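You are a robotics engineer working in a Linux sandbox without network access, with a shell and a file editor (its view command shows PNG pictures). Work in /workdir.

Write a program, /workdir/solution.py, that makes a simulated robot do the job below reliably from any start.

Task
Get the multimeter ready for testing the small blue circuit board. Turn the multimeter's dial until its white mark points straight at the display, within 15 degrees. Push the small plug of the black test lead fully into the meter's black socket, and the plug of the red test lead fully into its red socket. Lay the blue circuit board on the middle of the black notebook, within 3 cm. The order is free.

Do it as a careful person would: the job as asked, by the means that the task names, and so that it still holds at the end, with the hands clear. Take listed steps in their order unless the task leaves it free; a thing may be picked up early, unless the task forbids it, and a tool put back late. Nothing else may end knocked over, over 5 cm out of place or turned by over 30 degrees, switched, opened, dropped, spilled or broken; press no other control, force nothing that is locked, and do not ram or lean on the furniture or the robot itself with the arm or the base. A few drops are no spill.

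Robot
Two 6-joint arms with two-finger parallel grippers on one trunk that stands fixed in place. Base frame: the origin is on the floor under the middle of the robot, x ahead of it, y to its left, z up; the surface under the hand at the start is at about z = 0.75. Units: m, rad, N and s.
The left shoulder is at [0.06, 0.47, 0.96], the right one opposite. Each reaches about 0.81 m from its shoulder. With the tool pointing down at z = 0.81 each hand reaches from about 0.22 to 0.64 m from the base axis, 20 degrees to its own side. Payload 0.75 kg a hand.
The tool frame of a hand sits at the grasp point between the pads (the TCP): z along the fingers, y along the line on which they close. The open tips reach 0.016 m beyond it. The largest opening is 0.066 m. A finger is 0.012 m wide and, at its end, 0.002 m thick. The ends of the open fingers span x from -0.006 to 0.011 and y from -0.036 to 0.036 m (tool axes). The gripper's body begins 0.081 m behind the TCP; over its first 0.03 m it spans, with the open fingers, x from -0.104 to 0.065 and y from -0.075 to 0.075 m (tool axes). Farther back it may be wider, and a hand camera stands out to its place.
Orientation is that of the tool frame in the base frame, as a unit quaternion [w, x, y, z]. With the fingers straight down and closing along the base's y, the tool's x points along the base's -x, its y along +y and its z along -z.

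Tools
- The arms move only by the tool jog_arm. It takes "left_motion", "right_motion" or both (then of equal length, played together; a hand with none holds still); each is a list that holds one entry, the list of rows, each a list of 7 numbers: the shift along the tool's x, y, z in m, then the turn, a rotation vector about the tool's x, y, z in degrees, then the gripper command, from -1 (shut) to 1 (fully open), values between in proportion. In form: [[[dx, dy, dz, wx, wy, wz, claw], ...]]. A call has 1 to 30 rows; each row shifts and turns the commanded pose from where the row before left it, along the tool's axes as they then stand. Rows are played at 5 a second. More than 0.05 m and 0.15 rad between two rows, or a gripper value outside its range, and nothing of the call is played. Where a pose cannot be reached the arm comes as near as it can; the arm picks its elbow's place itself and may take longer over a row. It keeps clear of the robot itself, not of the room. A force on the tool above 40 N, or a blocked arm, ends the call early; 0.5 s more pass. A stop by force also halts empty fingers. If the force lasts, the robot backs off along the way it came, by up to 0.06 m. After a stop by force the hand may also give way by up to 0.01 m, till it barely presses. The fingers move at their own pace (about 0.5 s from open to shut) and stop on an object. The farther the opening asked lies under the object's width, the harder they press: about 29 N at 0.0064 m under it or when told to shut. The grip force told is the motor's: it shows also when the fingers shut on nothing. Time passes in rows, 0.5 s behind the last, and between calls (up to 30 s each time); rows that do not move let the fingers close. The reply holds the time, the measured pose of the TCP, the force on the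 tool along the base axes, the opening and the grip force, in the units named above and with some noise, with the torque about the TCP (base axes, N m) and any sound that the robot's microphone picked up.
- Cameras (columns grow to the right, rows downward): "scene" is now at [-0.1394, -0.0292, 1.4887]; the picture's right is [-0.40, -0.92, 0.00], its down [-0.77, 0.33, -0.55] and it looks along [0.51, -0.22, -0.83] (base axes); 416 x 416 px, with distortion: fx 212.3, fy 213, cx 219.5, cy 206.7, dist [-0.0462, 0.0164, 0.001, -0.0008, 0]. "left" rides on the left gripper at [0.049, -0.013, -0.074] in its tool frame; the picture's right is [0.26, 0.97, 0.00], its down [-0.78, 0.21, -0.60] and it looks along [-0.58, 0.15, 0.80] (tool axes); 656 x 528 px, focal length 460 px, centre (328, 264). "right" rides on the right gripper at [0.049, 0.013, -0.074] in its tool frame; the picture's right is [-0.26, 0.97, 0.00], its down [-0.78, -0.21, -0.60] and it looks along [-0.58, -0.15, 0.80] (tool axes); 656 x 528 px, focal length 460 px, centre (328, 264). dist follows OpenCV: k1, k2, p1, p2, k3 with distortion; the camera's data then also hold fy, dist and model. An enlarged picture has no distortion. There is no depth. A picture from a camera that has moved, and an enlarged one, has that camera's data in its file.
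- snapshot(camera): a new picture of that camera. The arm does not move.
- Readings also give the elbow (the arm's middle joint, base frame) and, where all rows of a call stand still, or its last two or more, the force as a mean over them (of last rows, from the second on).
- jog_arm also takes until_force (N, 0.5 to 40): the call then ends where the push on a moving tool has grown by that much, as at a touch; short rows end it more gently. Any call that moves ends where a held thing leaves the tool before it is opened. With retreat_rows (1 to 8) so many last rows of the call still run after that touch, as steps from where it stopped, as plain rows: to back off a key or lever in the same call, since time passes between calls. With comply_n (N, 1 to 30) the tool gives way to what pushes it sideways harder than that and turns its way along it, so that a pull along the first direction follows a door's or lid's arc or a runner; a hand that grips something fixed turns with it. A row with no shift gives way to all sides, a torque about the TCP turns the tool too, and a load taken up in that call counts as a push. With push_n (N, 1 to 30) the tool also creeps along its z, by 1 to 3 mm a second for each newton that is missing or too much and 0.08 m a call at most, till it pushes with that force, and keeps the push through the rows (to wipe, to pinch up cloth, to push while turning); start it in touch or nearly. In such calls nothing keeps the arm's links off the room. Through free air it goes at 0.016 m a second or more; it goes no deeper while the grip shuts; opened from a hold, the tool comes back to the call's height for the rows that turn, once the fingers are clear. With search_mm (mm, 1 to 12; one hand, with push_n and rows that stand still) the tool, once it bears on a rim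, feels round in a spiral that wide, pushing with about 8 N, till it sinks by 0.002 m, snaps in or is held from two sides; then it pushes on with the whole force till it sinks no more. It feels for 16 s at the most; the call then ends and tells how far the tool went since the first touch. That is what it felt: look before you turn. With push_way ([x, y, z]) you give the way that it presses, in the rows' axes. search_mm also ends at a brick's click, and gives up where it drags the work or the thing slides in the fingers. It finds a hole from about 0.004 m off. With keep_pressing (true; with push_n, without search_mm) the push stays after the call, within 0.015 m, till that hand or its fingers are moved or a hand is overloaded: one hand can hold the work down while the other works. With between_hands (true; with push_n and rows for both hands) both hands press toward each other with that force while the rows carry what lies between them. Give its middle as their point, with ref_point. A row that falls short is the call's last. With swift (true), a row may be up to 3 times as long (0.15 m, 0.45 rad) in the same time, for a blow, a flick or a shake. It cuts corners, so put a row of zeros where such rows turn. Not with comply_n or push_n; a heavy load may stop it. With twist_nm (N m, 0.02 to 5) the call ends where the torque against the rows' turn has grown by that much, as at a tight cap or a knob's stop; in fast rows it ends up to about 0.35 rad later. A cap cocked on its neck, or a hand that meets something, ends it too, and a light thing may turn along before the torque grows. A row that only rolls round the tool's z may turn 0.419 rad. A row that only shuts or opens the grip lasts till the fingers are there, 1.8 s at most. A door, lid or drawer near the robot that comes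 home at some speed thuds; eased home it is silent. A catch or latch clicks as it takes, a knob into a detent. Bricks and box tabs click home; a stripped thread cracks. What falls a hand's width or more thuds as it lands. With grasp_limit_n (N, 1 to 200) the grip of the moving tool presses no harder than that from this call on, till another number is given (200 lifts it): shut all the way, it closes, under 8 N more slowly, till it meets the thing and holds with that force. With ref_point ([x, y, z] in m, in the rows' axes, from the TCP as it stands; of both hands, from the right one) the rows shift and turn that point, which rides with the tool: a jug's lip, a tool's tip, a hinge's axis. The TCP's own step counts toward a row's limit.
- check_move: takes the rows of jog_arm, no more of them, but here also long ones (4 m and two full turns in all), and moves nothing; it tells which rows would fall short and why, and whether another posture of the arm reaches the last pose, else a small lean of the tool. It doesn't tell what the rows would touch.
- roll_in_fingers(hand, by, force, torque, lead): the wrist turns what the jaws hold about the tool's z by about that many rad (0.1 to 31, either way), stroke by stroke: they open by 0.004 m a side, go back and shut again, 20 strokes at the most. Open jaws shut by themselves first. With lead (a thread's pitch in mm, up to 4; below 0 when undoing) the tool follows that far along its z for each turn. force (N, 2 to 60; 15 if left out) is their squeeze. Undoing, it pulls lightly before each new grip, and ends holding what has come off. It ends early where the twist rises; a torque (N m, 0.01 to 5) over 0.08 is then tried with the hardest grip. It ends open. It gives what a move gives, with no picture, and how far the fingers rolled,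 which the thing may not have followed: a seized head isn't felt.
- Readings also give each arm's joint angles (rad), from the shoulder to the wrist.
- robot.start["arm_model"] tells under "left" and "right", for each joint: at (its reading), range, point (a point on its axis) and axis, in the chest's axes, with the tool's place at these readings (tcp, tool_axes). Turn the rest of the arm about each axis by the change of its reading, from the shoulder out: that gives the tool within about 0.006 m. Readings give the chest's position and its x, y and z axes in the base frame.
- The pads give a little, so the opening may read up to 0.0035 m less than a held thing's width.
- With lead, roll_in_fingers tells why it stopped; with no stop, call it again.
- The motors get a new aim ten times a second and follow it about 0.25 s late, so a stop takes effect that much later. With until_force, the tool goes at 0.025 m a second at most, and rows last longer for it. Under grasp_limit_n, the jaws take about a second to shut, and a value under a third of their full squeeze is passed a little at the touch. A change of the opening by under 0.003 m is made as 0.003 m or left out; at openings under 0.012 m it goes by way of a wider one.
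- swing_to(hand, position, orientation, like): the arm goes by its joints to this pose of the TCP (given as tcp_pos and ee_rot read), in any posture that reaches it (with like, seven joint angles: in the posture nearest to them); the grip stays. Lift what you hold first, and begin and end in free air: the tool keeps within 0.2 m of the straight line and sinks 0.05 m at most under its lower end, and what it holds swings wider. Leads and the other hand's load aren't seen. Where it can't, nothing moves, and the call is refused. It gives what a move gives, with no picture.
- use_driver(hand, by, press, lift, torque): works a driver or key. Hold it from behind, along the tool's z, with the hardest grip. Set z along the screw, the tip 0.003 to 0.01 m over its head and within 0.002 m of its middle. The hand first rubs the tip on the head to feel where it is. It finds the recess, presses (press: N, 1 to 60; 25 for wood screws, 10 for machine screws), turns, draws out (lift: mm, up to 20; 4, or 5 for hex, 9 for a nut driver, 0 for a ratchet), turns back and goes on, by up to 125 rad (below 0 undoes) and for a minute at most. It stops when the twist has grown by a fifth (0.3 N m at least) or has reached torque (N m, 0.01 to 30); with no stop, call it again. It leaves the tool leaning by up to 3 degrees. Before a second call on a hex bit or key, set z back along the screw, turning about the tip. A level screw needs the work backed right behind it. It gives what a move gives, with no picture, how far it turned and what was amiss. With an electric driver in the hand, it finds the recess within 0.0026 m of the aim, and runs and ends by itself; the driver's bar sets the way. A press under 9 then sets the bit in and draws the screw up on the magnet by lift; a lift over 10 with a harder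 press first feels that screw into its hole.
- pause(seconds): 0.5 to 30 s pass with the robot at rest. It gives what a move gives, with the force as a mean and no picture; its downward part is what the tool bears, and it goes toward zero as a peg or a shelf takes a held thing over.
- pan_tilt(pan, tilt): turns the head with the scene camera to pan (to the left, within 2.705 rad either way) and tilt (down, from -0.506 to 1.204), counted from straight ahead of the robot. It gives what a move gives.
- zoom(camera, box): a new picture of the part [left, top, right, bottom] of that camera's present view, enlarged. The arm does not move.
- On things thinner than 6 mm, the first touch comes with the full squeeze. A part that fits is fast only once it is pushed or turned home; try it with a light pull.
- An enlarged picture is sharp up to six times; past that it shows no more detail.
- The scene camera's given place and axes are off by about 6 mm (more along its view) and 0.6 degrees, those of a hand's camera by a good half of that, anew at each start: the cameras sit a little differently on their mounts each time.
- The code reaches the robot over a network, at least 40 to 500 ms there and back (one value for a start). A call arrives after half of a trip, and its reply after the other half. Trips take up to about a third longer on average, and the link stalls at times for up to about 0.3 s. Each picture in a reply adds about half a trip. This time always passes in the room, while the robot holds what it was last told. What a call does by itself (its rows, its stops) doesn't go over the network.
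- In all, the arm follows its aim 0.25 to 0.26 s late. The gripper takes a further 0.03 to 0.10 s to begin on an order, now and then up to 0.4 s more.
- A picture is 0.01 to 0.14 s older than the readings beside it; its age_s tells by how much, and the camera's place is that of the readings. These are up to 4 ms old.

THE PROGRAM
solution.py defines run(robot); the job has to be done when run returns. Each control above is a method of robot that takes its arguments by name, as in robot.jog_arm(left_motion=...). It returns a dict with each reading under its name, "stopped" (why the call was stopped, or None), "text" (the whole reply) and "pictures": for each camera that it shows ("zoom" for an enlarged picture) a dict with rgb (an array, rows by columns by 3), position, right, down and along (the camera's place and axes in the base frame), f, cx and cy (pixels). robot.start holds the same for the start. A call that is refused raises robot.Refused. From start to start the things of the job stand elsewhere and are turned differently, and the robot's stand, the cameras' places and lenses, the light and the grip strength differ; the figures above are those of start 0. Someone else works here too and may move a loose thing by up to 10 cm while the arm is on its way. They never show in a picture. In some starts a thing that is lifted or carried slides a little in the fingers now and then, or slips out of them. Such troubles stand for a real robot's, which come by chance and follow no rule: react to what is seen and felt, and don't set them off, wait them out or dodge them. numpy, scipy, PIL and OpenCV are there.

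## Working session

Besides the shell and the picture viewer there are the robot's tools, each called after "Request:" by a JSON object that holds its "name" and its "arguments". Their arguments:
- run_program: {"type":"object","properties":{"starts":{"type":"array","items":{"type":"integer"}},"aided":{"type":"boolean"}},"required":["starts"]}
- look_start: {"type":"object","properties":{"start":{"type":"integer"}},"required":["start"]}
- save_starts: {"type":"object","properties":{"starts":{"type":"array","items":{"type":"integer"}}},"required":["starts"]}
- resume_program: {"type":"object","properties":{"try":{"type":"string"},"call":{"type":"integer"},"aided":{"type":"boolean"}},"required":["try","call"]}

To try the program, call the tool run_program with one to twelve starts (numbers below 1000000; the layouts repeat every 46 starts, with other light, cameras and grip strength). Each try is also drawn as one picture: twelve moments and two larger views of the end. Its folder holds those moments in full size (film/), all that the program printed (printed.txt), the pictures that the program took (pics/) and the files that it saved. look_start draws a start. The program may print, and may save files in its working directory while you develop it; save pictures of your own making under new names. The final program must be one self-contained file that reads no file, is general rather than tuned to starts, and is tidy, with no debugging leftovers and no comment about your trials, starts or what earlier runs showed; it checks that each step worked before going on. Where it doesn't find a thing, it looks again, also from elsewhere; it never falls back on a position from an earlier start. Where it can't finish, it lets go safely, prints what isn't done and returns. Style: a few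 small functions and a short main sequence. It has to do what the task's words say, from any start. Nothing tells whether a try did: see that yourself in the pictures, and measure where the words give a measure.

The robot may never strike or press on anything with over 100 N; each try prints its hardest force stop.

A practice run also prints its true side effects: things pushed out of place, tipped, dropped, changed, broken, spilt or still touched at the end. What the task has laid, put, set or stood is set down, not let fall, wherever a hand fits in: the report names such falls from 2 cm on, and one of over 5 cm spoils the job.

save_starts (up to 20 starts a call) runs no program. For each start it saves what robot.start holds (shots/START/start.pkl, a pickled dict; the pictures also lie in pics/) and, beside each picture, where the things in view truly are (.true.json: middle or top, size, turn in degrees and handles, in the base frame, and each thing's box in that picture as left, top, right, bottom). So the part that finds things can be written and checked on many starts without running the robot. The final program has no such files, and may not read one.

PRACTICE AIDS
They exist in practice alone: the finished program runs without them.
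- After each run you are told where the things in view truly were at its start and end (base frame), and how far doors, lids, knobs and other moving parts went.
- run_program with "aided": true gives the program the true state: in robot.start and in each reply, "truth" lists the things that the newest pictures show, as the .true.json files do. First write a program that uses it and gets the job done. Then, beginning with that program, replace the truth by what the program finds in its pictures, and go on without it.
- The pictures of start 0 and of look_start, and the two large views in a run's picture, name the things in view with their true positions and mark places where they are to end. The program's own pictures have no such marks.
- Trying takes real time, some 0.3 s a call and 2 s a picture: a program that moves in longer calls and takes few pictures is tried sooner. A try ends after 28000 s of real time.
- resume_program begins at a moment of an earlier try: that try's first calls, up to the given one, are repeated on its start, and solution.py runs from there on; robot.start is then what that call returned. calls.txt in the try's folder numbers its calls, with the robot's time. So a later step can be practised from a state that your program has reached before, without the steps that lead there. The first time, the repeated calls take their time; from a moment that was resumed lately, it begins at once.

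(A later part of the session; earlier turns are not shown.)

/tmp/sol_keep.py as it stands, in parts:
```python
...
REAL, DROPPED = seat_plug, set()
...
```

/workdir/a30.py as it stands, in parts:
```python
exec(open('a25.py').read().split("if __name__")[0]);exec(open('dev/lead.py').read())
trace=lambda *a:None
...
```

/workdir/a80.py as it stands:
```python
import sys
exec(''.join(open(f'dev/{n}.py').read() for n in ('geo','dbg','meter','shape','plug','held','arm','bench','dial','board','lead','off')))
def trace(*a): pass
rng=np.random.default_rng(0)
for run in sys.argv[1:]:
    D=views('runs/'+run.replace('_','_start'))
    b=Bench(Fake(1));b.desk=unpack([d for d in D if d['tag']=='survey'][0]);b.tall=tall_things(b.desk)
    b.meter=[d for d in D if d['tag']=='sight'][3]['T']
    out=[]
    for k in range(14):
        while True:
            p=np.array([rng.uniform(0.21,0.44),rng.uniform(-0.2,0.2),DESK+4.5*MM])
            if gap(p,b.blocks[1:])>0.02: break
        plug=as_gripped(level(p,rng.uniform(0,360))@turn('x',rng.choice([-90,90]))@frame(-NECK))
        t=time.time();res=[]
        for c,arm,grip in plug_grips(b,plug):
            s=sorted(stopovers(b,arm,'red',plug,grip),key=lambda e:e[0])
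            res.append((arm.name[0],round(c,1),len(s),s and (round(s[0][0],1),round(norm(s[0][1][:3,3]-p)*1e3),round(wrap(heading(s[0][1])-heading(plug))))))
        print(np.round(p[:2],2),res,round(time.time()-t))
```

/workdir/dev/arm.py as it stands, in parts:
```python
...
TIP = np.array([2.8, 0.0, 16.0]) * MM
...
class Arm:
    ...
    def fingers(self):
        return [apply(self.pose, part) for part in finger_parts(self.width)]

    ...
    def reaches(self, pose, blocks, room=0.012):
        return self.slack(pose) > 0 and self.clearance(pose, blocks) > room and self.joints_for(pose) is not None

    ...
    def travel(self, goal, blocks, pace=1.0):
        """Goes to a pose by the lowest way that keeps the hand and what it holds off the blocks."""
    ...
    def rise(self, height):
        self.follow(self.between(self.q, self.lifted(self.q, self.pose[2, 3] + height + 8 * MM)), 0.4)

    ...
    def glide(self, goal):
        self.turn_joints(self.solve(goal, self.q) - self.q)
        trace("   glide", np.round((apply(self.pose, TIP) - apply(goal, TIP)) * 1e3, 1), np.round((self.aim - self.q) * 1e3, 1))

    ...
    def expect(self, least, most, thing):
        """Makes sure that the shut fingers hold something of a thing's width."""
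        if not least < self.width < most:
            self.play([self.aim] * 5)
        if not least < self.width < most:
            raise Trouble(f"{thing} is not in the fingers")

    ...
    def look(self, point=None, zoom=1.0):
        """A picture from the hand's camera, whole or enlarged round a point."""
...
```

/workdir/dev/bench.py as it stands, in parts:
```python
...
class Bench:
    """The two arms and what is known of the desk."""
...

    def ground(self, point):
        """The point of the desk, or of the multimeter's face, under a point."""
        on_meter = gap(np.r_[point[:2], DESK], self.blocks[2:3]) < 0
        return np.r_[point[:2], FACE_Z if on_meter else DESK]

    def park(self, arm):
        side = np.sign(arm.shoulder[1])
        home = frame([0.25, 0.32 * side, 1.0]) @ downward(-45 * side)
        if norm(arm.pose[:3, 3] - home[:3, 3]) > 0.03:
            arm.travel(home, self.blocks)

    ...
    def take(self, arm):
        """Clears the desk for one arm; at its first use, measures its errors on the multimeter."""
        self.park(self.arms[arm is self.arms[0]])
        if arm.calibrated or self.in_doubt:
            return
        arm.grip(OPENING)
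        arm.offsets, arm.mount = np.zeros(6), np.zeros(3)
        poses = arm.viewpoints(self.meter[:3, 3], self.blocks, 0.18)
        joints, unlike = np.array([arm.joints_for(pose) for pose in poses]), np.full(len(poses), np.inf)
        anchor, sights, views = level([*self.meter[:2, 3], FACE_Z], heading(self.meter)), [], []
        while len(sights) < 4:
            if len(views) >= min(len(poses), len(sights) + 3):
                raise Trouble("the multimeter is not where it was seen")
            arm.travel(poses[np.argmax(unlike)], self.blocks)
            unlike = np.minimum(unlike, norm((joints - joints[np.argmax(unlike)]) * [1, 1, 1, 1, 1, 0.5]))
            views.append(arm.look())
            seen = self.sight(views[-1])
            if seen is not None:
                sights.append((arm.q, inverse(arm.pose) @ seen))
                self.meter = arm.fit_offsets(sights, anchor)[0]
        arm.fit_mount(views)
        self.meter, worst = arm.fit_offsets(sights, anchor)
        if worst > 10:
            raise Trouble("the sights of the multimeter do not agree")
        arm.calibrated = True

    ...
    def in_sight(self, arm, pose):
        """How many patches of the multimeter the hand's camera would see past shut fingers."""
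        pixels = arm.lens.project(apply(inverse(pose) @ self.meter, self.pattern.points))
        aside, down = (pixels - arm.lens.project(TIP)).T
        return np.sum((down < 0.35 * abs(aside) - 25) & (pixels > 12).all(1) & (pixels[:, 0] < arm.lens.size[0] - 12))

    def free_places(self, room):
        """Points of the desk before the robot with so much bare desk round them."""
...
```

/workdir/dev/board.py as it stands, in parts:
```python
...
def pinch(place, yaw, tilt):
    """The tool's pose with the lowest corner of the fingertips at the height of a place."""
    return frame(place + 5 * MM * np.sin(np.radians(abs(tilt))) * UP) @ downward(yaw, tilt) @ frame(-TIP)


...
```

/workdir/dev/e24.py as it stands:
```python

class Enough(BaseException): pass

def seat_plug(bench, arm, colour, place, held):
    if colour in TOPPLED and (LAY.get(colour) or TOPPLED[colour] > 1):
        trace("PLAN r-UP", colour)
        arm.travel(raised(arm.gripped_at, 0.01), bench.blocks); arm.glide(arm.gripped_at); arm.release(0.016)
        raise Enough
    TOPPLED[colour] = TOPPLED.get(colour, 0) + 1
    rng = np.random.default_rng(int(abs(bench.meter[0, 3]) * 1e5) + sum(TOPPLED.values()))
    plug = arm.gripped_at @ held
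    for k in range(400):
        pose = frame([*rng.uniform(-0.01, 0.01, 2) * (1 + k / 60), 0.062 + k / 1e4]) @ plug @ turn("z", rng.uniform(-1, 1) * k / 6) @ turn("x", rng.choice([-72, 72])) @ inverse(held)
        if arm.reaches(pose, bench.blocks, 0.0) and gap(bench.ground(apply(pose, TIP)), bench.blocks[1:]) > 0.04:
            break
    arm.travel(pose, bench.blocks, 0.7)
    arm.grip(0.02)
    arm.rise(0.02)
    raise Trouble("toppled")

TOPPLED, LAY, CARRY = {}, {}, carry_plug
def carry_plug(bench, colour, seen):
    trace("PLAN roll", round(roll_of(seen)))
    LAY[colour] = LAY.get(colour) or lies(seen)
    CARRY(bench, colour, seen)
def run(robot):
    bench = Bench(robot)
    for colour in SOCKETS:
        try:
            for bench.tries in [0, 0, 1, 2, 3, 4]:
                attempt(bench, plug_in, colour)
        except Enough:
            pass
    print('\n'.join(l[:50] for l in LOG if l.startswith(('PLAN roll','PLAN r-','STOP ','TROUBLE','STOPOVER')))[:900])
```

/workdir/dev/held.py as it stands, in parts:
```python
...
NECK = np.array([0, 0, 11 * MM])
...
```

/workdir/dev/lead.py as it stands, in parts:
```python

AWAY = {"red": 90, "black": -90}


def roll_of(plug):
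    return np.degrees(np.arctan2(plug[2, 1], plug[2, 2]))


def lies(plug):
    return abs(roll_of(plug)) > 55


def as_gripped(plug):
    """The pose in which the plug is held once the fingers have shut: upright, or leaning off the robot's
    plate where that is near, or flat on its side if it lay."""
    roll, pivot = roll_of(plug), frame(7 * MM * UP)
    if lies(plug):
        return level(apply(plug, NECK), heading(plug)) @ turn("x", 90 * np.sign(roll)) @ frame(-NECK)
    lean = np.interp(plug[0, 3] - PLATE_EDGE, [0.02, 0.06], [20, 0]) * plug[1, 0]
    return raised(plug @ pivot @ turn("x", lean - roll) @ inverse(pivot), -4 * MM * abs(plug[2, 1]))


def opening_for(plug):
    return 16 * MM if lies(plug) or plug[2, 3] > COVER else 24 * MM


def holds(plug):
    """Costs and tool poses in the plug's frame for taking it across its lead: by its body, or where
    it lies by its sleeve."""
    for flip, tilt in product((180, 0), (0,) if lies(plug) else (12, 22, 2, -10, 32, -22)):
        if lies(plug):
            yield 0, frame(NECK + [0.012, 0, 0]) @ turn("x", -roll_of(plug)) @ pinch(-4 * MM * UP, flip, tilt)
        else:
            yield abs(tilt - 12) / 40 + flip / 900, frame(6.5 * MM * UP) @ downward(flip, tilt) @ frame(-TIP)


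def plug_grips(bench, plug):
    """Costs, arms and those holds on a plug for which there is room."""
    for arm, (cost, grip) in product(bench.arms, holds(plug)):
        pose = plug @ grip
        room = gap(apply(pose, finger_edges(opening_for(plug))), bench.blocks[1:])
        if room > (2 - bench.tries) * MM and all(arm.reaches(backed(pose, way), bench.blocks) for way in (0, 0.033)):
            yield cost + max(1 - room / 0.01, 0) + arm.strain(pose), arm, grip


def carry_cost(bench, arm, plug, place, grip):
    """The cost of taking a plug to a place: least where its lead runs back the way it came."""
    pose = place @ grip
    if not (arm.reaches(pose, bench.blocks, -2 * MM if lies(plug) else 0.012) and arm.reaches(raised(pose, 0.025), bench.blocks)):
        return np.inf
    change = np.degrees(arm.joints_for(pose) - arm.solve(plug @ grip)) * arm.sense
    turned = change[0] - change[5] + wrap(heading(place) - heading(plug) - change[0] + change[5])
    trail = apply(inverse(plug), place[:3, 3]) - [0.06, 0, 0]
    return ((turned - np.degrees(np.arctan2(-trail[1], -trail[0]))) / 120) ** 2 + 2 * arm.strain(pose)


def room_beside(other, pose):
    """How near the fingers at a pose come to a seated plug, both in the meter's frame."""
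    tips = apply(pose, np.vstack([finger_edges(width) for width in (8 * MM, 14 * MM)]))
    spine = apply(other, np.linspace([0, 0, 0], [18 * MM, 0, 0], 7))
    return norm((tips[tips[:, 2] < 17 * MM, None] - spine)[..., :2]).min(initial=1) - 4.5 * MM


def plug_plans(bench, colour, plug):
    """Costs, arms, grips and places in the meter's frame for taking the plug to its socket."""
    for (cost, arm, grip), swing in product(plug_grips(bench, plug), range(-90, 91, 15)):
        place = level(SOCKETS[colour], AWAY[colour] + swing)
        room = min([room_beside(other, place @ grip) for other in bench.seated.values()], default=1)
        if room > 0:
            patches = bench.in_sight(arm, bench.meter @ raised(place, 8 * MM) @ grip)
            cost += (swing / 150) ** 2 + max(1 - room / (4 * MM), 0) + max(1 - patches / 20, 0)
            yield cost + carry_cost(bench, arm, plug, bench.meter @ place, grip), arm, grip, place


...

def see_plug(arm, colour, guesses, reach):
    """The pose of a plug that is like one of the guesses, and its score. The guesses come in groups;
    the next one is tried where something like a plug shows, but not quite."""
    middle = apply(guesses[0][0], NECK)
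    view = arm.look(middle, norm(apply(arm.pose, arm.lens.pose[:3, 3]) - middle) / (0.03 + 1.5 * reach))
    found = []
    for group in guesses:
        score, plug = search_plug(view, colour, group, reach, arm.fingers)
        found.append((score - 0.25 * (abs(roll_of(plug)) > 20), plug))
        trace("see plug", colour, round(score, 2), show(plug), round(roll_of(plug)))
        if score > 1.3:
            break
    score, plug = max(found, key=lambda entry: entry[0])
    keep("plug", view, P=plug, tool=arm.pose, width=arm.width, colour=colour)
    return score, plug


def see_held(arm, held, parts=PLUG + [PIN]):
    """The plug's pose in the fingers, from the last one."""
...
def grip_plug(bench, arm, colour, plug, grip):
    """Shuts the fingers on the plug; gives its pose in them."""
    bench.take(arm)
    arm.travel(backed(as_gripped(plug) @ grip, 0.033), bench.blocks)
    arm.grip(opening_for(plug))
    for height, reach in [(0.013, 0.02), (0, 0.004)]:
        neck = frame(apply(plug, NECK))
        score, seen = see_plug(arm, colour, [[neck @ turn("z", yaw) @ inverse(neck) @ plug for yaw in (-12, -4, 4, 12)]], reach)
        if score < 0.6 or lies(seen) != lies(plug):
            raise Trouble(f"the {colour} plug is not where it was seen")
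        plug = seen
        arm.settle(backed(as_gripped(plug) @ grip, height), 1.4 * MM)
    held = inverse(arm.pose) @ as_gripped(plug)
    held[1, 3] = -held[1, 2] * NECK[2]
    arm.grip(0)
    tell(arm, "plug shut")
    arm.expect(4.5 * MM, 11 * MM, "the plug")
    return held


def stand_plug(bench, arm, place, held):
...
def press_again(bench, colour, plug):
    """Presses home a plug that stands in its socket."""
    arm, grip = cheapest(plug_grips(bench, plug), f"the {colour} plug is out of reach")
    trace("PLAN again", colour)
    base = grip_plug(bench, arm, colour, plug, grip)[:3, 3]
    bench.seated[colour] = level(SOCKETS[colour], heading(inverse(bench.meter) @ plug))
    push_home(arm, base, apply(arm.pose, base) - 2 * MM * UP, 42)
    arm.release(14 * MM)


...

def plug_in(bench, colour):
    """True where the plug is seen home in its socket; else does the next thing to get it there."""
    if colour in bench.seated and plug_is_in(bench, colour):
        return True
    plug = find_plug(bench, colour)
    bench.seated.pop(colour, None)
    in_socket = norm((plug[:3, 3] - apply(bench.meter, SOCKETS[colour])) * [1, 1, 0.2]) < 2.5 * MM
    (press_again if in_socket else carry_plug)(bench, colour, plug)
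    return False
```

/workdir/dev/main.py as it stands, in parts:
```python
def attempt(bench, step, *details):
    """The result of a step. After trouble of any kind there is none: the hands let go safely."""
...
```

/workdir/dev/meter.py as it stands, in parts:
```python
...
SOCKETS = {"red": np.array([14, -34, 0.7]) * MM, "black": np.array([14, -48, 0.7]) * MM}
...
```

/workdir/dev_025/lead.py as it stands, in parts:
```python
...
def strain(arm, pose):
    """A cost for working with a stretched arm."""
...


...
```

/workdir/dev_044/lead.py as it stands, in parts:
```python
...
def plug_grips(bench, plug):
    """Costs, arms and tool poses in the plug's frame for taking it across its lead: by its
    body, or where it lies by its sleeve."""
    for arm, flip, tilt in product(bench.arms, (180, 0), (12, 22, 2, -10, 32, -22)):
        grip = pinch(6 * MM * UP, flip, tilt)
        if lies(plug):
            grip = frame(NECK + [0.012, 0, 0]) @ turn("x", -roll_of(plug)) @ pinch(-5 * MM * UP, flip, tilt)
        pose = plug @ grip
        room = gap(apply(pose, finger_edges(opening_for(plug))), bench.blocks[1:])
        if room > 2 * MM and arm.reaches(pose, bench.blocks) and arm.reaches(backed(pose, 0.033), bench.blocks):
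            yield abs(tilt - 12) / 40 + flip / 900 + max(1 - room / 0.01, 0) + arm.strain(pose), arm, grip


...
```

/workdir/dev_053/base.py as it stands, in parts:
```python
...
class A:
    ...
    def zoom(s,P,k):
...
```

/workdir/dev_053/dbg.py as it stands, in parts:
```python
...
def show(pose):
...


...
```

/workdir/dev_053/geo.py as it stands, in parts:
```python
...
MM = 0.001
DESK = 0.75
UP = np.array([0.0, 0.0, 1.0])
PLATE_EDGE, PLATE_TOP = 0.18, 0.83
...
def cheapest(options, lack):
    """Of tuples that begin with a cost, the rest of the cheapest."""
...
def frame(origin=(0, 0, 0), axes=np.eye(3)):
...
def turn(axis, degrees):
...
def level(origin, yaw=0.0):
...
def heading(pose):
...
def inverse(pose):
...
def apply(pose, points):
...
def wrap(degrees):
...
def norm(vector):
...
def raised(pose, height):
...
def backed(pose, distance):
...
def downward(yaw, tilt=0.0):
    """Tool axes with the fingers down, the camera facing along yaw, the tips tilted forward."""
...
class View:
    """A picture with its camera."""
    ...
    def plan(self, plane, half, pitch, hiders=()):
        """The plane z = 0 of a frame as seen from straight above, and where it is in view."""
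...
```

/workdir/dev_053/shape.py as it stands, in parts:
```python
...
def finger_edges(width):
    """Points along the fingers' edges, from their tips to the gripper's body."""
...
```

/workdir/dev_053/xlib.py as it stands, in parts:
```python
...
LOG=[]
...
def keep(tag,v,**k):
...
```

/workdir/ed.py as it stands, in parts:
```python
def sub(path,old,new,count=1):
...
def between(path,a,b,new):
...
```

View /workdir/pics/m.png

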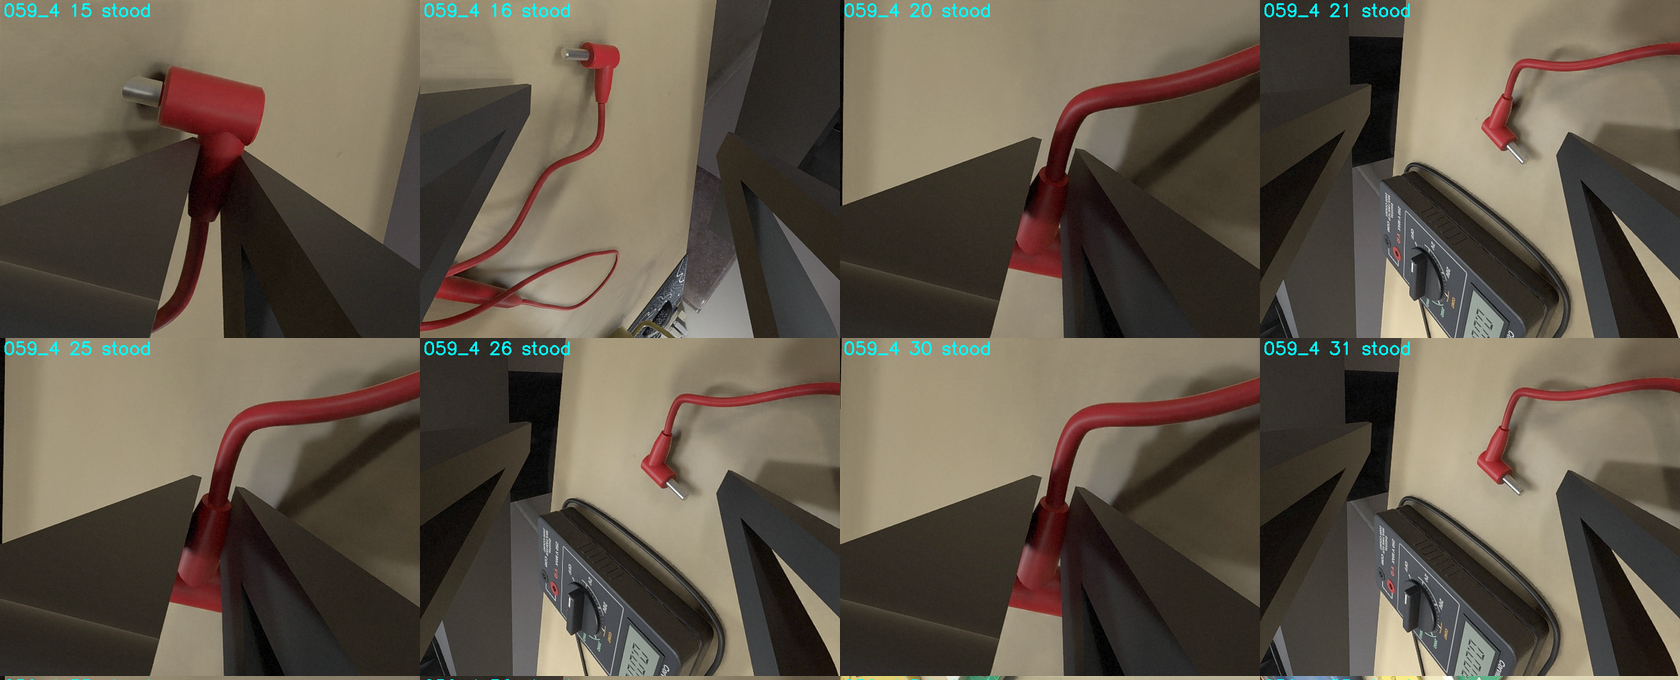

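```bash
cd /workdir && cp -r dev dev_059 && python3 - <<'E'
from ed import *
between('dev/lead.py','def as_gripped','def opening_for','''def as_gripped(plug):
    """The pose in which the plug is held once the fingers have shut: upright, or leaning off the robot's
    plate where that is near; flat on its side if it lay; as it is if the other hand holds it."""
    roll, pivot = roll_of(plug), frame(7 * MM * UP)
    if plug[2, 3] > MEETING - 0.015:
        return plug
    if lies(plug):
        return level(apply(plug, NECK), heading(plug)) @ turn("x", 90 * np.sign(roll)) @ frame(-NECK)
    lean = np.interp(plug[0, 3] - PLATE_EDGE, [0.02, 0.06], [20, 0]) * plug[1, 0]
    return raised(plug @ pivot @ turn("x", lean - roll) @ inverse(pivot), -4 * MM * abs(plug[2, 1]))


''')
sub('dev/lead.py','''AWAY = {"red": 90, "black": -90}
''','''AWAY = {"red": 90, "black": -90}
MEETING = DESK + 0.065
''')
between('dev/lead.py','def holds(plug)','def plug_grips','''def body_hold(flip, tilt):
    return frame(6.5 * MM * UP) @ downward(flip, tilt) @ frame(-TIP)


def holds(plug):
    """Costs and tool poses in the plug's frame for taking it across its lead: by its body, or where
    it lies by its sleeve, which leaves the body free for the other hand."""
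    if lies(plug):
        sleeve = frame(NECK + [0.014, 0, 0]) @ turn("x", -roll_of(plug))
        return [(0, sleeve @ pinch(-4.5 * MM * UP, flip, tilt)) for flip, tilt in ((180, 22), (0, -22))]
    return [(abs(tilt - 12) / 40 + flip / 900, body_hold(flip, tilt))
            for flip, tilt in product((180, 0), (12, 22, 2, -10, 32, -22))]


''')
sub('dev/lead.py','arm.reaches(pose, bench.blocks, -2 * MM if lies(plug) else 0.012)','arm.reaches(pose, bench.blocks)')
between('dev/lead.py','def plug_plans','def see_plug','''def seats(bench, arm, colour, plug, grip):
    """Costs and places in the meter's frame for taking the plug to its socket with this grip."""
    for swing in range(-90, 91, 15):
        place = level(SOCKETS[colour], AWAY[colour] + swing)
        room = min([room_beside(other, place @ grip) for other in bench.seated.values()], default=1)
        if room > 0:
            patches = bench.in_sight(arm, bench.meter @ raised(place, 8 * MM) @ grip)
            cost = (swing / 150) ** 2 + max(1 - room / (4 * MM), 0) + max(1 - patches / 20, 0)
            yield cost + carry_cost(bench, arm, plug, bench.meter @ place, grip), place


def plug_plans(bench, colour, plug):
    """Costs, arms, grips and places for taking a standing plug to its socket."""
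    return [(cost + onward, arm, grip, place) for cost, arm, grip in plug_grips(bench, plug)
            for onward, place in seats(bench, arm, colour, plug, grip)]


def least(options):
    return min([option[0] for option in options] + [10])


def stopovers(bench, arm, colour, plug, grip):
    """Costs and poses on the bare desk where the plug can be stood and gripped anew."""
    target = (apply(bench.meter, SOCKETS[colour]) + [0.3, 0, DESK]) / 2
    for place in sorted(bench.free_places(0.02), key=lambda place: norm(place - target))[:56:7]:
        cost, yaw = min((carry_cost(bench, arm, plug, level(place, yaw), grip), yaw) for yaw in range(0, 360, 30))
        if cost < np.inf:
            yield 2 * cost + least(plug_plans(bench, colour, level(place, yaw))) + 3 * norm(place - target), level(place, yaw)


def meetings(bench, giver, colour, lying, hold):
    """Costs, poses in the air and holds with which the other hand can take the plug by its body."""
    taker, side = bench.other(giver), np.sign(roll_of(lying))
    for y, yaw, grip in product((-0.06, 0, 0.06), range(0, 360, 30), (body_hold(0, 22), body_hold(0, 32))):
        plug = level([0.33, y, MEETING], yaw) @ turn("x", 40 * side)
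        if plug[1, 2] * np.sign(taker.shoulder[1]) > 0.3 and giver.reaches(plug @ hold, bench.blocks):
            if all(taker.reaches(backed(plug @ grip, way), bench.blocks) for way in (0, 0.1)):
                cost = carry_cost(bench, giver, lying, plug, hold) + taker.strain(plug @ grip) - abs(plug[1, 2])
                yield cost + least(seats(bench, taker, colour, plug, grip)), plug, grip


''')
sub('dev/lead.py','''    bench.take(arm)
    arm.travel(backed(as_gripped(plug) @ grip, 0.033), bench.blocks)''','''    arm.travel(backed(as_gripped(plug) @ grip, 0.033), bench.blocks)''')
sub('dev/lead.py','''    held[1, 3] = -held[1, 2] * NECK[2]
''','''    held[1, 3] = -held[1, 2] * NECK[2]
''')
sub('dev/lead.py','''    trace("PLAN again", colour)
''','''    trace("PLAN again", colour)
    bench.take(arm)
''')
between('dev/lead.py','def carry_plug','def plug_in','''def pick_up(bench, arm, colour, plug, grip):
    bench.take(arm)
    held = grip_plug(bench, arm, colour, plug, grip)
    bench.haunts[colour].append(bench.ground(apply(arm.pose, TIP)))
    arm.rise(0.025)
    return held


def hand_over(bench, colour, lying):
    """One hand lifts a lying plug by its sleeve, the other takes it by its body. Gives that arm and
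    the plug's pose in its fingers."""
    options = [(cost + onward, giver, hold, plug, grip) for cost, giver, hold in plug_grips(bench, as_gripped(lying))
               for onward, plug, grip in meetings(bench, giver, colour, as_gripped(lying), hold)]
    giver, hold, plug, grip = cheapest(options, f"the {colour} plug lies out of reach")
    taker = leaver = bench.other(giver)
    trace("PLAN hand", colour, giver.name, round(least(options), 2), "flip", round(heading(hold)), show(plug))
    bench.take(taker)
    held = pick_up(bench, giver, colour, lying, hold)
    bench.haunts[colour].append(bench.ground(plug[:3, 3]))
    giver.travel(plug @ inverse(held), bench.blocks, 0.7)
    giver.expect(4.5 * MM, 11 * MM, "the plug")
    keep("stood", giver.look(apply(giver.pose, TIP), 2))
    taker.travel(backed(giver.pose @ held @ grip, 0.1), bench.blocks)
    try:
        held, leaver = grip_plug(bench, taker, colour, giver.pose @ held, grip), giver
        keep("stood", View(bench.robot.zoom(camera="scene", box=[168, 110, 268, 210])["pictures"]["zoom"]))
        taker.gripped_at = level(bench.ground(plug[:3, 3]), heading(plug)) @ inverse(held)
    finally:
        leaver.grip(12 * MM)
        leaver.glide(backed(leaver.pose, 0.08))
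        bench.park(leaver)
    return taker, held


def carry_plug(bench, colour, seen):
    """Takes the plug to its socket, or else stands it at a better place."""
    if lies(seen):
        arm, held = hand_over(bench, colour, seen)
        places = [seat for seat in seats(bench, arm, colour, arm.pose @ held, inverse(held)) if seat[0] < 10]
        place, = cheapest(places or [(0, None)], "")
    else:
        plans = [plan for plan in plug_plans(bench, colour, as_gripped(seen)) if plan[0] < 3 + bench.tries]
        grips = [(*grip, None) for grip in plug_grips(bench, as_gripped(seen))]
        arm, grip, place = cheapest(plans or grips, f"the {colour} plug is out of reach")
        trace("PLAN", colour, round(min(p[0] for p in plans or grips), 2), arm.name, "flip", round(heading(grip) + 180) % 360, "tilt", round(-np.degrees(np.arcsin(grip[2, 0]))), "swing", None if place is None else round(wrap(heading(place) - AWAY[colour])))
        held = pick_up(bench, arm, colour, seen, grip)
    try:
        held = see_held(arm, held)
        if place is not None:
            held = seat_plug(bench, arm, colour, place, held)
        if colour not in bench.seated:
            stopover, = cheapest(stopovers(bench, arm, colour, arm.gripped_at @ held, inverse(held)), "there is no room for a plug")
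            trace("STOPOVER", show(stopover))
            stand_plug(bench, arm, stopover, held)
    finally:
        bench.haunts[colour].append(bench.ground(apply(arm.pose, TIP)))


''')
sub('dev/bench.py','''    def ground(self, point):''','''    def other(self, arm):
        return self.arms[arm is self.arms[0]]

    def ground(self, point):''')
sub('dev/bench.py','self.park(self.arms[arm is self.arms[0]])','self.park(self.other(arm))')
between('dev/e24.py','class Enough','    TOPPLED[colour] =','''REAL = seat_plug
def seat_plug(bench, arm, colour, place, held):
    if colour in TOPPLED and (LAY.get(colour) or TOPPLED[colour] > 1):
        return REAL(bench, arm, colour, place, held)
''')
between('dev/e24.py','def run(robot)',None,'''def run(robot):
    bench = Bench(robot)
    for colour in SOCKETS:
        for bench.tries in [0, 0, 1, 2, 3, 4]:
            if attempt(bench, plug_in, colour): break
    print('\\n'.join(l[:50] for l in LOG if l.startswith(('PLAN roll','PLAN hand','STOP ','TROUBLE','STOPOVER','SEATED')))[:900])
''')
print('ok')
E
./mk.sh xlib.py main.py e24.py
python3 - <<'E'
from ed import *
between('a80.py','        for c,arm,grip','        print','''        for c,arm,grip in plug_grips(b,plug):
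            s=sorted(meetings(b,arm,'red',plug,grip),key=lambda e:e[0])
            res.append((arm.name[0],round(float(c),1),len(s),s and (round(float(s[0][0]),1),round(heading(s[0][1])),round(wrap(heading(s[0][1])-heading(plug))))))
            if s:
                P,g=s[0][1:];A=apply(P@grip,finger_edges(7*MM));B=apply(P@g,finger_edges(16*MM))
                res.append(round(float(norm(A[:,None]-B).min()*1e3),1))
''')
E
python3 a80.py 057_12 2>&1 | sed 's/np.float64//g'
```

```text
ok
[ 0.36 -0.09] [('r', 0.3, 2, (19.8, 30, 15)), 6.6, ('r', 0.4, 6, (3.1, 0, -15)), 7.0] 0
[0.4  0.17] [('l', 0.0, 3, (2.5, 150, -68)), 7.2, ('l', 0.0, 0, [])] 0
[0.38 0.02] [] 0
[0.21 0.14] [('l', 0.0, 2, (13.4, -30, -42)), 6.6, ('l', 0.0, 7, (0.5, -30, -42)), 6.4] 1
[ 0.38 -0.13] [('r', 0.0, 2, (16.1, 30, 79)), 6.6, ('r', 0.0, 6, (3.0, 0, 49)), 7.0] 0
[ 0.28 -0.03] [('l', 0.7, 2, (11.9, -30, -40)), 6.6, ('l', 0.7, 7, (0.2, -30, -40)), 6.4, ('r', 0.3, 3, (3.6, -150, -160)), 7.2, ('r', 0.3, 0, [])] 1
[0.24 0.07] [] 0
[0.3 0.2] [('l', 0.0, 2, (11.9, -30, -23)), 6.6, ('l', 0.0, 7, (0.2, -30, -23)), 6.4] 1
[0.37 0.06] [('l', 0.5, 2, (1.2, -30, 82)), 6.6, ('l', 0.5, 7, (1.3, -30, 82)), 6.4, ('r', 0.0, 3, (3.8, -150, -38)), 7.2, ('r', 0.0, 0, [])] 1
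[0.24 0.09] [] 0
[ 0.28 -0.01] [('r', 0.0, 2, (20.3, 30, 70)), 6.6, ('r', 0.0, 6, (3.2, 0, 40)), 7.0] 0
[0.29 0.03] [] 0
[ 0.35 -0.06] [('l', 0.0, 3, (0.2, 150, 9)), 6.6, ('r', 0.0, 2, (11.6, 30, -111)), 6.6] 0
[0.26 0.05] [('l', 0.0, 2, (10.6, -30, -60)), 6.6, ('l', 0.0, 7, (-0.1, 30, 0)), 7.0] 1
```

```bash
cd /workdir && python3 - <<'E'
from ed import *
between('dev/lead.py','def holds(plug)','def plug_grips','''def holds(plug):
    """Costs and tool poses in the plug's frame for taking it across its lead: by its body, or where
    it lies by its sleeve, which leaves the body free for the other hand."""
    for flip, tilt in product((180, 0), (12, 22, 2, -10, 32, -22)):
        if lies(plug):
            yield 0, frame(NECK + [0.014, 0, 0]) @ turn("x", -roll_of(plug)) @ pinch(-4.5 * MM * UP, flip, tilt)
        else:
            yield abs(tilt - 12) / 40 + flip / 900, body_hold(flip, tilt)


''')
between('dev/lead.py','def meetings','def see_plug','''def meetings(bench, giver, colour, lying, hold):
    """Costs, poses in the air and holds with which the other hand can take the plug by its body."""
    taker, side = bench.other(giver), np.sign(roll_of(lying))
    for y, yaw, grip in product((-0.06, 0, 0.06), range(0, 360, 30), (body_hold(0, 22), body_hold(0, 34))):
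        plug = level([0.33, y, MEETING], yaw) @ turn("x", 40 * side)
        room = norm(apply(hold, finger_edges(7 * MM))[:, None] - apply(grip, finger_edges(16 * MM))).min()
        if room > 3 * MM and plug[1, 2] * np.sign(taker.shoulder[1]) > 0.3 and giver.reaches(plug @ hold, bench.blocks):
            if all(taker.reaches(backed(plug @ grip, way), bench.blocks) for way in (0, 0.1)):
                cost = carry_cost(bench, giver, lying, plug, hold) + taker.strain(plug @ grip) - abs(plug[1, 2])
                yield cost + max(2 - room / (3 * MM), 0) + least(seats(bench, taker, colour, plug, grip)), plug, grip


''')
between('a80.py','        for c,arm,grip','        print','''        G=list(plug_grips(b,plug))
        O=sorted([(c+o,arm,grip,P,g) for c,arm,grip in G for o,P,g in meetings(b,arm,'red',plug,grip)],key=lambda e:e[0])
        res=[len(G),len(O)]
        if O:
            c,arm,grip,P,g=O[0];A=apply(P@grip,finger_edges(7*MM));B=apply(P@g,finger_edges(16*MM))
            res+=[round(float(c),1),arm.name,round(float(norm(A[:,None]-B).min()*1e3),1),round(np.degrees(np.arcsin(grip[0,2]))),round(np.degrees(np.arcsin(g[0,2]))),round(heading(P))]
''')
E
python3 a80.py 057_12 057_19 2>&1 | sed 's/np.float64//g'
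```

```text
[ 0.36 -0.09] [11, 19, 3.3, 'right', 5.0, -10, 34, 0] 1
[0.4  0.17] [8, 13, 2.2, 'left', 4.9, -12, 22, 180] 2
[0.38 0.02] [14, 3, 2.8, 'left', 3.8, -2, 34, 150] 1
[0.21 0.14] [5, 12, 0.5, 'left', 6.4, -22, 22, -30] 1
[ 0.38 -0.13] [13, 20, 2.8, 'right', 7.2, -22, 34, 0] 1
[ 0.28 -0.03] [15, 32, 0.7, 'left', 5.0, -10, 34, 0] 3
[0.24 0.07] [6, 1, 11.1, 'right', 3.1, 2, 34, 0] 0
[0.3 0.2] [9, 20, 0.2, 'left', 6.4, -22, 22, -30] 2
[0.37 0.06] [16, 30, 1.5, 'left', 4.9, -12, 22, -30] 3
[0.24 0.09] [6, 1, 7.8, 'right', 3.1, 2, 34, 0] 0
[ 0.28 -0.01] [11, 27, 1.9, 'left', 5.8, -12, 34, 150] 2
[0.29 0.03] [10, 2, 5.0, 'right', 3.8, -2, 34, -150] 0
[ 0.35 -0.06] [16, 26, 0.2, 'left', 7.8, -32, 22, 150] 2
[0.26 0.05] [9, 22, -0.1, 'left', 7.2, -22, 34, 30] 2
[0.27 0.15] [7, 21, 9.5, 'left', 7.2, -22, 34, 0] 1
[ 0.24 -0.02] [9, 20, -0.6, 'right', 7.2, -22, 34, 0] 3
[ 0.26 -0.18] [5, 0] 0
[0.23 0.03] [1, 1, 2.2, 'right', 3.1, 2, 34, 0] 0
[ 0.36 -0.12] [12, 20, -0.6, 'right', 7.2, -22, 34, 0] 3
[0.23 0.05] [8, 21, 0.5, 'right', 6.4, -22, 22, 30] 2
[0.31 0.18] [9, 10, 9.8, 'left', 6.6, -22, 22, 150] 1
[0.35 0.2 ] [12, 13, 10.1, 'left', 6.6, -22, 22, 150] 1
[ 0.39 -0.03] [13, 13, -0.5, 'right', 6.6, -22, 22, -150] 2
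[ 0.42 -0.15] [12, 13, -0.5, 'right', 6.6, -22, 22, -150] 2
[0.42 0.19] [5, 0] 0
[0.44 0.18] [3, 0] 0
[0.43 0.16] [6, 10, 12.4, 'left', 4.9, -12, 22, 180] 1
[0.26 0.12] [5, 7, 9.8, 'left', 5.8, -12, 34, 150] 1
```

```bash
cd /workdir && ./mk.sh xlib.py main.py e24.py && echo built
```

```text
built
```

Request:
{"name": "run_program", "arguments": {"starts": [12,4], "aided": true}}

```text
start 12: the program ran to its end; ended at 883 s after 394 calls; force stops 0; side effects: none; picture: runs/060_start12/film.png
truly, at the start (base frame, m): range dial middle [0.442, -0.011, 0.78], turned to 45.0 degrees (shut 0.0, open 270.0); test lead plug middle [0.391, -0.122, 0.757], turned 53.0 degrees; multimeter middle [0.442, -0.007, 0.763], turned -1.0 degrees; test lead plug middle [0.297, 0.095, 0.757], turned 104.0 degrees; salvaged circuit board middle [0.435, -0.119, 0.754], turned 0.0 degrees; notebook middle [0.64, -0.118, 0.756], turned 94.0 degrees; test probe middle [0.342, -0.26, 0.755], turned -90.0 degrees; spare circuit board middle [0.42, -0.24, 0.754], turned -90.0 degrees; test lead middle [0.323, -0.005, 0.753]; test lead middle [0.351, 0.17, 0.752]; ruler middle [0.476, -0.36, 0.751], turned -90.0 degrees; glass fuse middle [0.542, -0.303, 0.757], turned -98.0 degrees; test probe middle [0.402, 0.19, 0.755], turned -90.0 degrees; blown fuse middle [0.582, -0.304, 0.757], turned -88.0 degrees; steel parts dish middle [0.35, -0.48, 0.771], turned -90.0 degrees; power resistor middle [0.536, -0.408, 0.758], turned -84.0 degrees
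truly, at the end (base frame, m): range dial middle [0.439, 0.004, 0.78], turned to 45.0 degrees (shut 0.0, open 270.0); test lead plug middle [0.493, -0.058, 0.758], turned 87.0 degrees; multimeter middle [0.439, 0.008, 0.763], turned -6.0 degrees; test lead plug middle [0.45, -0.026, 0.784], turned -95.0 degrees; salvaged circuit board middle [0.435, -0.119, 0.754], turned 0.0 degrees; notebook middle [0.64, -0.118, 0.756], turned 94.0 degrees; test lead middle [0.364, -0.02, 0.754]; spare circuit board middle [0.42, -0.24, 0.754], turned -90.0 degrees; case screw middle [0.566, 0.047, 0.756], turned -50.0 degrees; case screw middle [0.552, 0.057, 0.756], turned 50.0 degrees; screw tray middle [0.575, 0.05, 0.756], turned -94.0 degrees; case screw middle [0.593, 0.044, 0.756], turned -10.0 degrees; case screw middle [0.579, 0.056, 0.756], turned 5.0 degrees; test probe middle [0.342, -0.26, 0.755], turned -90.0 degrees; small battery middle [0.529, 0.138, 0.759], turned -78.0 degrees; small battery middle [0.574, 0.14, 0.759], turned -98.0 degrees
truly, parts that move: range dial turns from 0 (shut) to 270 (open) degrees: 45 at the start, 45 to 45 on the way, 45 at the end
Trouble: toppled.
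Trouble: toppled.
Trouble: toppled.
Trouble: toppled.
Trouble: the black plug is not where it was seen.
Trouble: the plug is not in the fingers.
Trouble: the plug is not in the fingers.
Trouble: the plug is not in the fingers.
PLAN roll 3
TROUBLE toppled 
PLAN roll -26
TROUBLE toppled 
PLAN roll -86
PLAN hand red left 4.53 flip 12 [330.  60. 815.] y
SEATED red 1.81 [ 0.1  0.2  0.5 -0.3  0.1  1.7]
PLAN roll -1
TROUBLE toppled 
PLAN roll 0
TROUBLE toppled 
PLAN roll 59
PLAN hand black right 1.75 flip -22 [330. -60. 815
TROUBLE the black plug is not where it was seen 
PLAN roll 79
PLAN hand black right 1.67 flip -22 [330. -60. 815
TROUBLE the plug is not in the fingers 
PLAN roll 90
PLAN hand black right 1.76 flip -22 [330. -60. 815
TROUBLE the plug is not in the fingers 
PLAN roll -9
TROUBLE the plug is not in the fingers

start 4: the program ran to its end; ended at 842 s after 352 calls; force stops 0; side effects: none; picture: runs/060_start4/film.png
truly, at the start (base frame, m): range dial middle [0.293, 0.042, 0.78], turned to 45.0 degrees (shut 0.0, open 270.0); test lead plug middle [0.408, -0.195, 0.757], turned 59.0 degrees; multimeter middle [0.297, 0.042, 0.763], turned -83.0 degrees; test lead plug middle [0.445, 0.1, 0.757], turned -105.0 degrees; salvaged circuit board middle [0.281, -0.157, 0.754], turned 53.0 degrees; notebook middle [0.609, -0.122, 0.756], turned 10.0 degrees; spare circuit board middle [0.42, -0.24, 0.754], turned -90.0 degrees; test probe middle [0.342, -0.26, 0.755], turned -90.0 degrees; ruler middle [0.476, -0.36, 0.751], turned -90.0 degrees; glass fuse middle [0.542, -0.302, 0.757], turned -98.0 degrees; blown fuse middle [0.582, -0.304, 0.757], turned -88.0 degrees; power resistor middle [0.536, -0.408, 0.758], turned -84.0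 degrees; test probe middle [0.402, 0.19, 0.755], turned -89.0 degrees; steel parts dish middle [0.35, -0.48, 0.771], turned -90.0 degrees; test lead middle [0.322, -0.042, 0.752]; parts tray middle [0.585, -0.37, 0.758], turned -92.0 degrees
truly, at the end (base frame, m): range dial middle [0.295, 0.038, 0.78], turned to 45.0 degrees (shut 0.0, open 270.0); test lead plug middle [0.243, 0.018, 0.784], turned 8.0 degrees; multimeter middle [0.299, 0.038, 0.763], turned -84.0 degrees; test lead plug middle [0.266, 0.025, 0.784], turned -125.0 degrees; salvaged circuit board middle [0.281, -0.157, 0.754], turned 53.0 degrees; notebook middle [0.609, -0.122, 0.756], turned 10.0 degrees; test lead middle [0.298, -0.01, 0.755]; test lead middle [0.347, 0.161, 0.757]; test probe middle [0.402, 0.19, 0.755], turned -90.0 degrees; test probe middle [0.342, -0.26, 0.755], turned -89.0 degrees; case screw middle [0.552, 0.058, 0.756], turned 50.0 degrees; small battery middle [0.529, 0.138, 0.759], turned -78.0 degrees; steel parts dish middle [0.35, -0.48, 0.771], turned -90.0 degrees; case screw middle [0.566, 0.047, 0.756], turned -50.0 degrees; spare circuit board middle [0.42, -0.24, 0.754], turned -90.0 degrees; small battery middle [0.511, 0.196, 0.759], turned -87.0 degrees
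truly, parts that move: range dial turns from 0 (shut) to 270 (open) degrees: 45 at the start, 45 to 45 on the way, 45 at the end
Trouble: toppled.
Trouble: a place is out of the right arm's reach.
Trouble: a place is out of the right arm's reach.
Trouble: a place is out of the right arm's reach.
Trouble: toppled.
Trouble: toppled.
PLAN roll 0
TROUBLE toppled 
PLAN roll -90
PLAN hand red left 0.04 flip 12 [330.   0. 815.] y
TROUBLE a place is out of the right arm's reach 
PLAN roll -90
PLAN hand red left 0.06 flip 12 [330.   0. 815.] y
TROUBLE a place is out of the right arm's reach 
PLAN roll -126
PLAN hand red left 0.04 flip 12 [330.   0. 815.] y
TROUBLE a place is out of the right arm's reach 
PLAN roll -90
PLAN hand red left -0.38 flip 22 [330.  60. 815.] 
SEATED red 1.65 [  0.   -0.    0.5  -0.5   0.8 -11
PLAN roll 3
TROUBLE toppled 
PLAN roll 30
TROUBLE toppled 
PLAN roll -34
SEATED black 1.53 [-0.2 -0.3  0.9 -0.5  0.4  1.7]
```

```bash
cd /workdir; grep -n "PLAN hand" -A26 runs/060_start4/log.txt | head -34 | cut -c1-150; echo ...; grep -n "PLAN hand black" -A30 runs/060_start12/log.txt | grep -v "keep\|glide\|nudge" | cut -c1-150 | head -70
```

```text
52:PLAN hand red left 0.04 flip 12 [330.   0. 815.] yaw 150.0 z [-0.321 -0.557  0.766]
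53-  travel left 0.95 [ 250.  320. 1000.] yaw 135.0 z [ 0. -0. -1.]
54-  travel right 0.81 [278.8  13.2 864. ] yaw -115.3 z [-0.037 -0.079 -0.996]
55-sight 45 [293.8  49.6 780.4] yaw -83.9 z [-0.02  -0.015  1.   ]
56-keep 13 sight
57-offsets [-19.6   3.6   6.9  11.6  11.5  -0.7  -5.2   0.2  -3. ] [0.1]
58-  travel right 0.81 [318.   -9.3 855. ] yaw -7.0 z [ 0.181  0.382 -0.906]
59-sight 53 [295.8  37.5 776.4] yaw -85.1 z [ 0.011 -0.003  1.   ]
60-keep 14 sight
61-offsets [-20.   16.9 -17.7  10.   23.9 -16.1  -6.6   0.7  13.3] [1.4 1.3]
62-  travel right 0.81 [263.1  32.5 861.7] yaw 136.5 z [ 0.181  0.382 -0.906]
63-sight 53 [299.5  40.4 776.2] yaw -84.2 z [ 0.    -0.002  1.   ]
64-keep 15 sight
65-offsets [-18.7  19.4 -22.    8.4  25.6 -15.   -6.8   1.   14.1] [1.9 1.3 1.1]
66-  travel right 0.81 [261.6 -23.1 838. ] yaw -115.3 z [ 0.181  0.382 -0.906]
67-sight 44 [299.2  42.9 777.7] yaw -84.3 z [0.    0.001 1.   ]
68-keep 16 sight
69-offsets [-18.8  17.3 -17.5   8.5  24.2 -14.   -6.1   0.7  12.4] [1.9 1.6 1.5 1.9]
70-mount right [ 2.1 -0.6  0.2] [0.93 0.91 0.93 0.91 0.93]
71-offsets [-19.5  10.6  -5.9   9.2  19.9 -24.3  -3.5  -0.7  21.1] [0.7 1.6 1.2 1.8]
72-  travel right 0.81 [ 250. -320. 1000.] yaw -135.0 z [ 0.  0. -1.]
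73-  travel left 0.95 [435.9  98.9 800.9] yaw 95.9 z [ 0.021 -0.207 -0.978]
74-see plug red 1.07 [449.   81.  755.5] yaw 95.5 z [-0.995 -0.1    0.014] -89
75-keep 17 plug
76-   glide [-0.6  0.2 -2.2] [ 1.   9.4 -5.6 -0.   4.5 -3.1]
77-see plug red 1.13 [449.3  82.4 756.6] yaw 96.4 z [-0.994 -0.11  -0.002] -90
78-keep 18 plug
--
113:PLAN hand red left 0.06 flip 12 [330.   0. 815.] yaw 150.0 z [-0.321 -0.557  0.766]
114-  travel left 0.95 [ 250.  320. 1000.] yaw 135.0 z [ 0. -0. -1.]
115-  travel left 0.95 [433.5  97.9 800.9] yaw 92.9 z [ 0.011 -0.208 -0.978]
116-see plug red 1.07 [446.9  77.7 754.4] yaw 94.6 z [-0.996 -0.08  -0.033] -92
117-keep 24 plug
118-   glide [ 1.4  0.4 -2.8] [ 1.8  7.7 -4.3 -4.   3.6  2.9]
...
239:PLAN hand black right 1.75 flip -22 [330. -60. 815.] yaw -150.0 z [-0.321  0.557  0.766]
240-  travel right 0.81 [ 250. -320. 1000.] yaw -135.0 z [ 0.  0. -1.]
241-  travel right 0.81 [ 417.3 -182.9  803.8] yaw -87.4 z [-0.017  0.374 -0.927]
242-see plug black 1.9 [ 426.2 -157.7  755.2] yaw -87.7 z [-0.869  0.15   0.472] 60
246-see plug black 1.94 [ 426.2 -157.8  755.1] yaw -87.7 z [-0.869  0.149  0.473] 60
249-plug shut None [ 416.5 -172.6  772.8] yaw -87.2 z [-0.019  0.375 -0.927] [-9.8 -6.7  4.8] [-0.01, 0.33, 0.07] 0.0077 33.5 []
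250-  travel right 0.81 [316.6 -70.7 831.4] yaw -167.2 z [-0.03   0.805 -0.592]
252-  travel left 0.95 [351.2  27.4 887.7] yaw 6.8 z [-0.216 -0.748 -0.627]
253-  travel left 0.81 [336.7 -22.8 845.7] yaw 6.8 z [-0.216 -0.748 -0.627]
254-see plug black 0.49 [316.3 -71.8 811.3] yaw -136.2 z [-0.6    0.379  0.704] 44
257-  travel left 0.95 [ 250.  320. 1000.] yaw 135.0 z [ 0. -0. -1.]
258-TROUBLE the black plug is not where it was seen 
260-  travel right 0.81 [ 416.5 -173.1  787.8] yaw -87.4 z [-0.02   0.376 -0.926]
263-  travel left 0.81 [ 250.  320. 1000.] yaw 135.0 z [ 0. -0. -1.]
264-  travel right 0.81 [ 250. -320. 1000.] yaw -135.0 z [ 0.  0. -1.]
266-meter 0.45 [449.   1. 776.] yaw 0.0 z [0. 0. 1.] [(array([0.41, 0.3 ]), array([0.89, 0.58]))]
267-  travel right 0.81 [326.  -50.7 815.3] yaw -178.5 z [-0.048 -0.073 -0.996]
268-see plug black 0.08 [365.8 -63.  750.7] yaw 101.3 z [0.04  0.1   0.994] 3
269-see plug black 0.22 [318.  -32.9 758.1] yaw -92.7 z [ 0.929 -0.064  0.366] -69
--
280:PLAN hand black right 1.67 flip -22 [330. -60. 815.] yaw -150.0 z [-0.321  0.557  0.766]
281-  travel right 0.81 [ 250. -320. 1000.] yaw -135.0 z [ 0.  0. -1.]
282-  travel right 0.81 [ 408.6 -181.4  800.4] yaw -100.0 z [ 0.065  0.369 -0.927]
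283-see plug black 1.8 [ 424.1 -156.6  756. ] yaw -95.8 z [-0.954  0.156  0.257] 75
289-see plug black 2.03 [ 424.8 -150.7  755.2] yaw -86.4 z [-0.983  0.009  0.182] 79
294-plug shut None [ 415.6 -168.5  771.2] yaw -86.3 z [-0.025  0.37  -0.929] [ 3.3  2.4 -1.6] [0.01, 0.17, -0.03] 0.0 25.5 []
295-TROUBLE the plug is not in the fingers 
297-  travel right 0.81 [ 250. -320. 1000.] yaw -135.0 z [ 0.  0. -1.]
299-meter 0.45 [449.   1. 776.] yaw 0.0 z [0. 0. 1.] [(array([0.41, 0.3 ]), array([0.9 , 0.58]))]
300-  travel right 0.81 [ 423.  -144.2  815.3] yaw 165.8 z [-0.066 -0.057 -0.996]
301-see plug black 0.42 [ 412.1 -173.3  748.7] yaw 111.1 z [ 0.243 -0.061  0.968] 12
302-see plug black 0.48 [ 414.5 -177.7  752. ] yaw 128.4 z [-0.021  0.379  0.925] 13
303-see plug black 1.47 [ 420.4 -136.2  754.8] yaw -82.3 z [-0.991 -0.134  0.007] 90
305-PLAN roll 90
306:PLAN hand black right 1.76 flip -22 [330. -60. 815.] yaw -150.0 z [-0.321  0.557  0.766]
307-  travel right 0.81 [ 250. -320. 1000.] yaw -135.0 z [ 0.  0. -1.]
308-  travel right 0.81 [ 413.5 -167.2  798.7] yaw -82.3 z [-0.05   0.371 -0.927]
309-see plug black 1.6 [ 421.8 -137.6  754.7] yaw -87.0 z [-0.997 -0.063 -0.05 ] 93
313-see plug black 1.73 [ 421.1 -138.8  755.6] yaw -82.9 z [-0.992 -0.124  0.001] 90
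317-plug shut None [ 412.4 -157.5  769.1] yaw -82.9 z [-0.042  0.372 -0.927] [-7.8 -5.3  4.4] [-0.05, 0.42, 0.11] 0.0059 33.8 []
318-  travel right 0.81 [316.6 -71.5 832.1] yaw -167.2 z [-0.028  0.801 -0.598]
320-  travel left 0.95 [350.1  29.9 885.8] yaw 6.4 z [-0.226 -0.75  -0.621]
321-  travel left 0.81 [334.9 -20.4 844.1] yaw 6.4 z [-0.226 -0.75  -0.621]
322-see plug black 1.71 [333.9 -53.  808.2] yaw -146.6 z [-0.325  0.557  0.764] 40
326-see plug black 1.98 [333.5 -53.1 808.5] yaw -147.0 z [-0.321  0.558  0.765] 40
330-plug shut None [332.3 -37.8 825.1] yaw 9.3 z [-0.205 -0.766 -0.609] [-0.5  2.4  0.1] [-0.05, 0.28, -0.14] 0.0073 32.9 []
333-  travel right 0.81 [ 250. -320. 1000.] yaw -135.0 z [ 0.  0. -1.]
334-see held 1.64 [  1.4  -0.2   0.4  -0.3  -0.2 -10.7] 0.0073
336-  travel left 0.81 [463.1  -9.2 826. ] yaw 90.0 z [ 0.    -0.559 -0.829]
```

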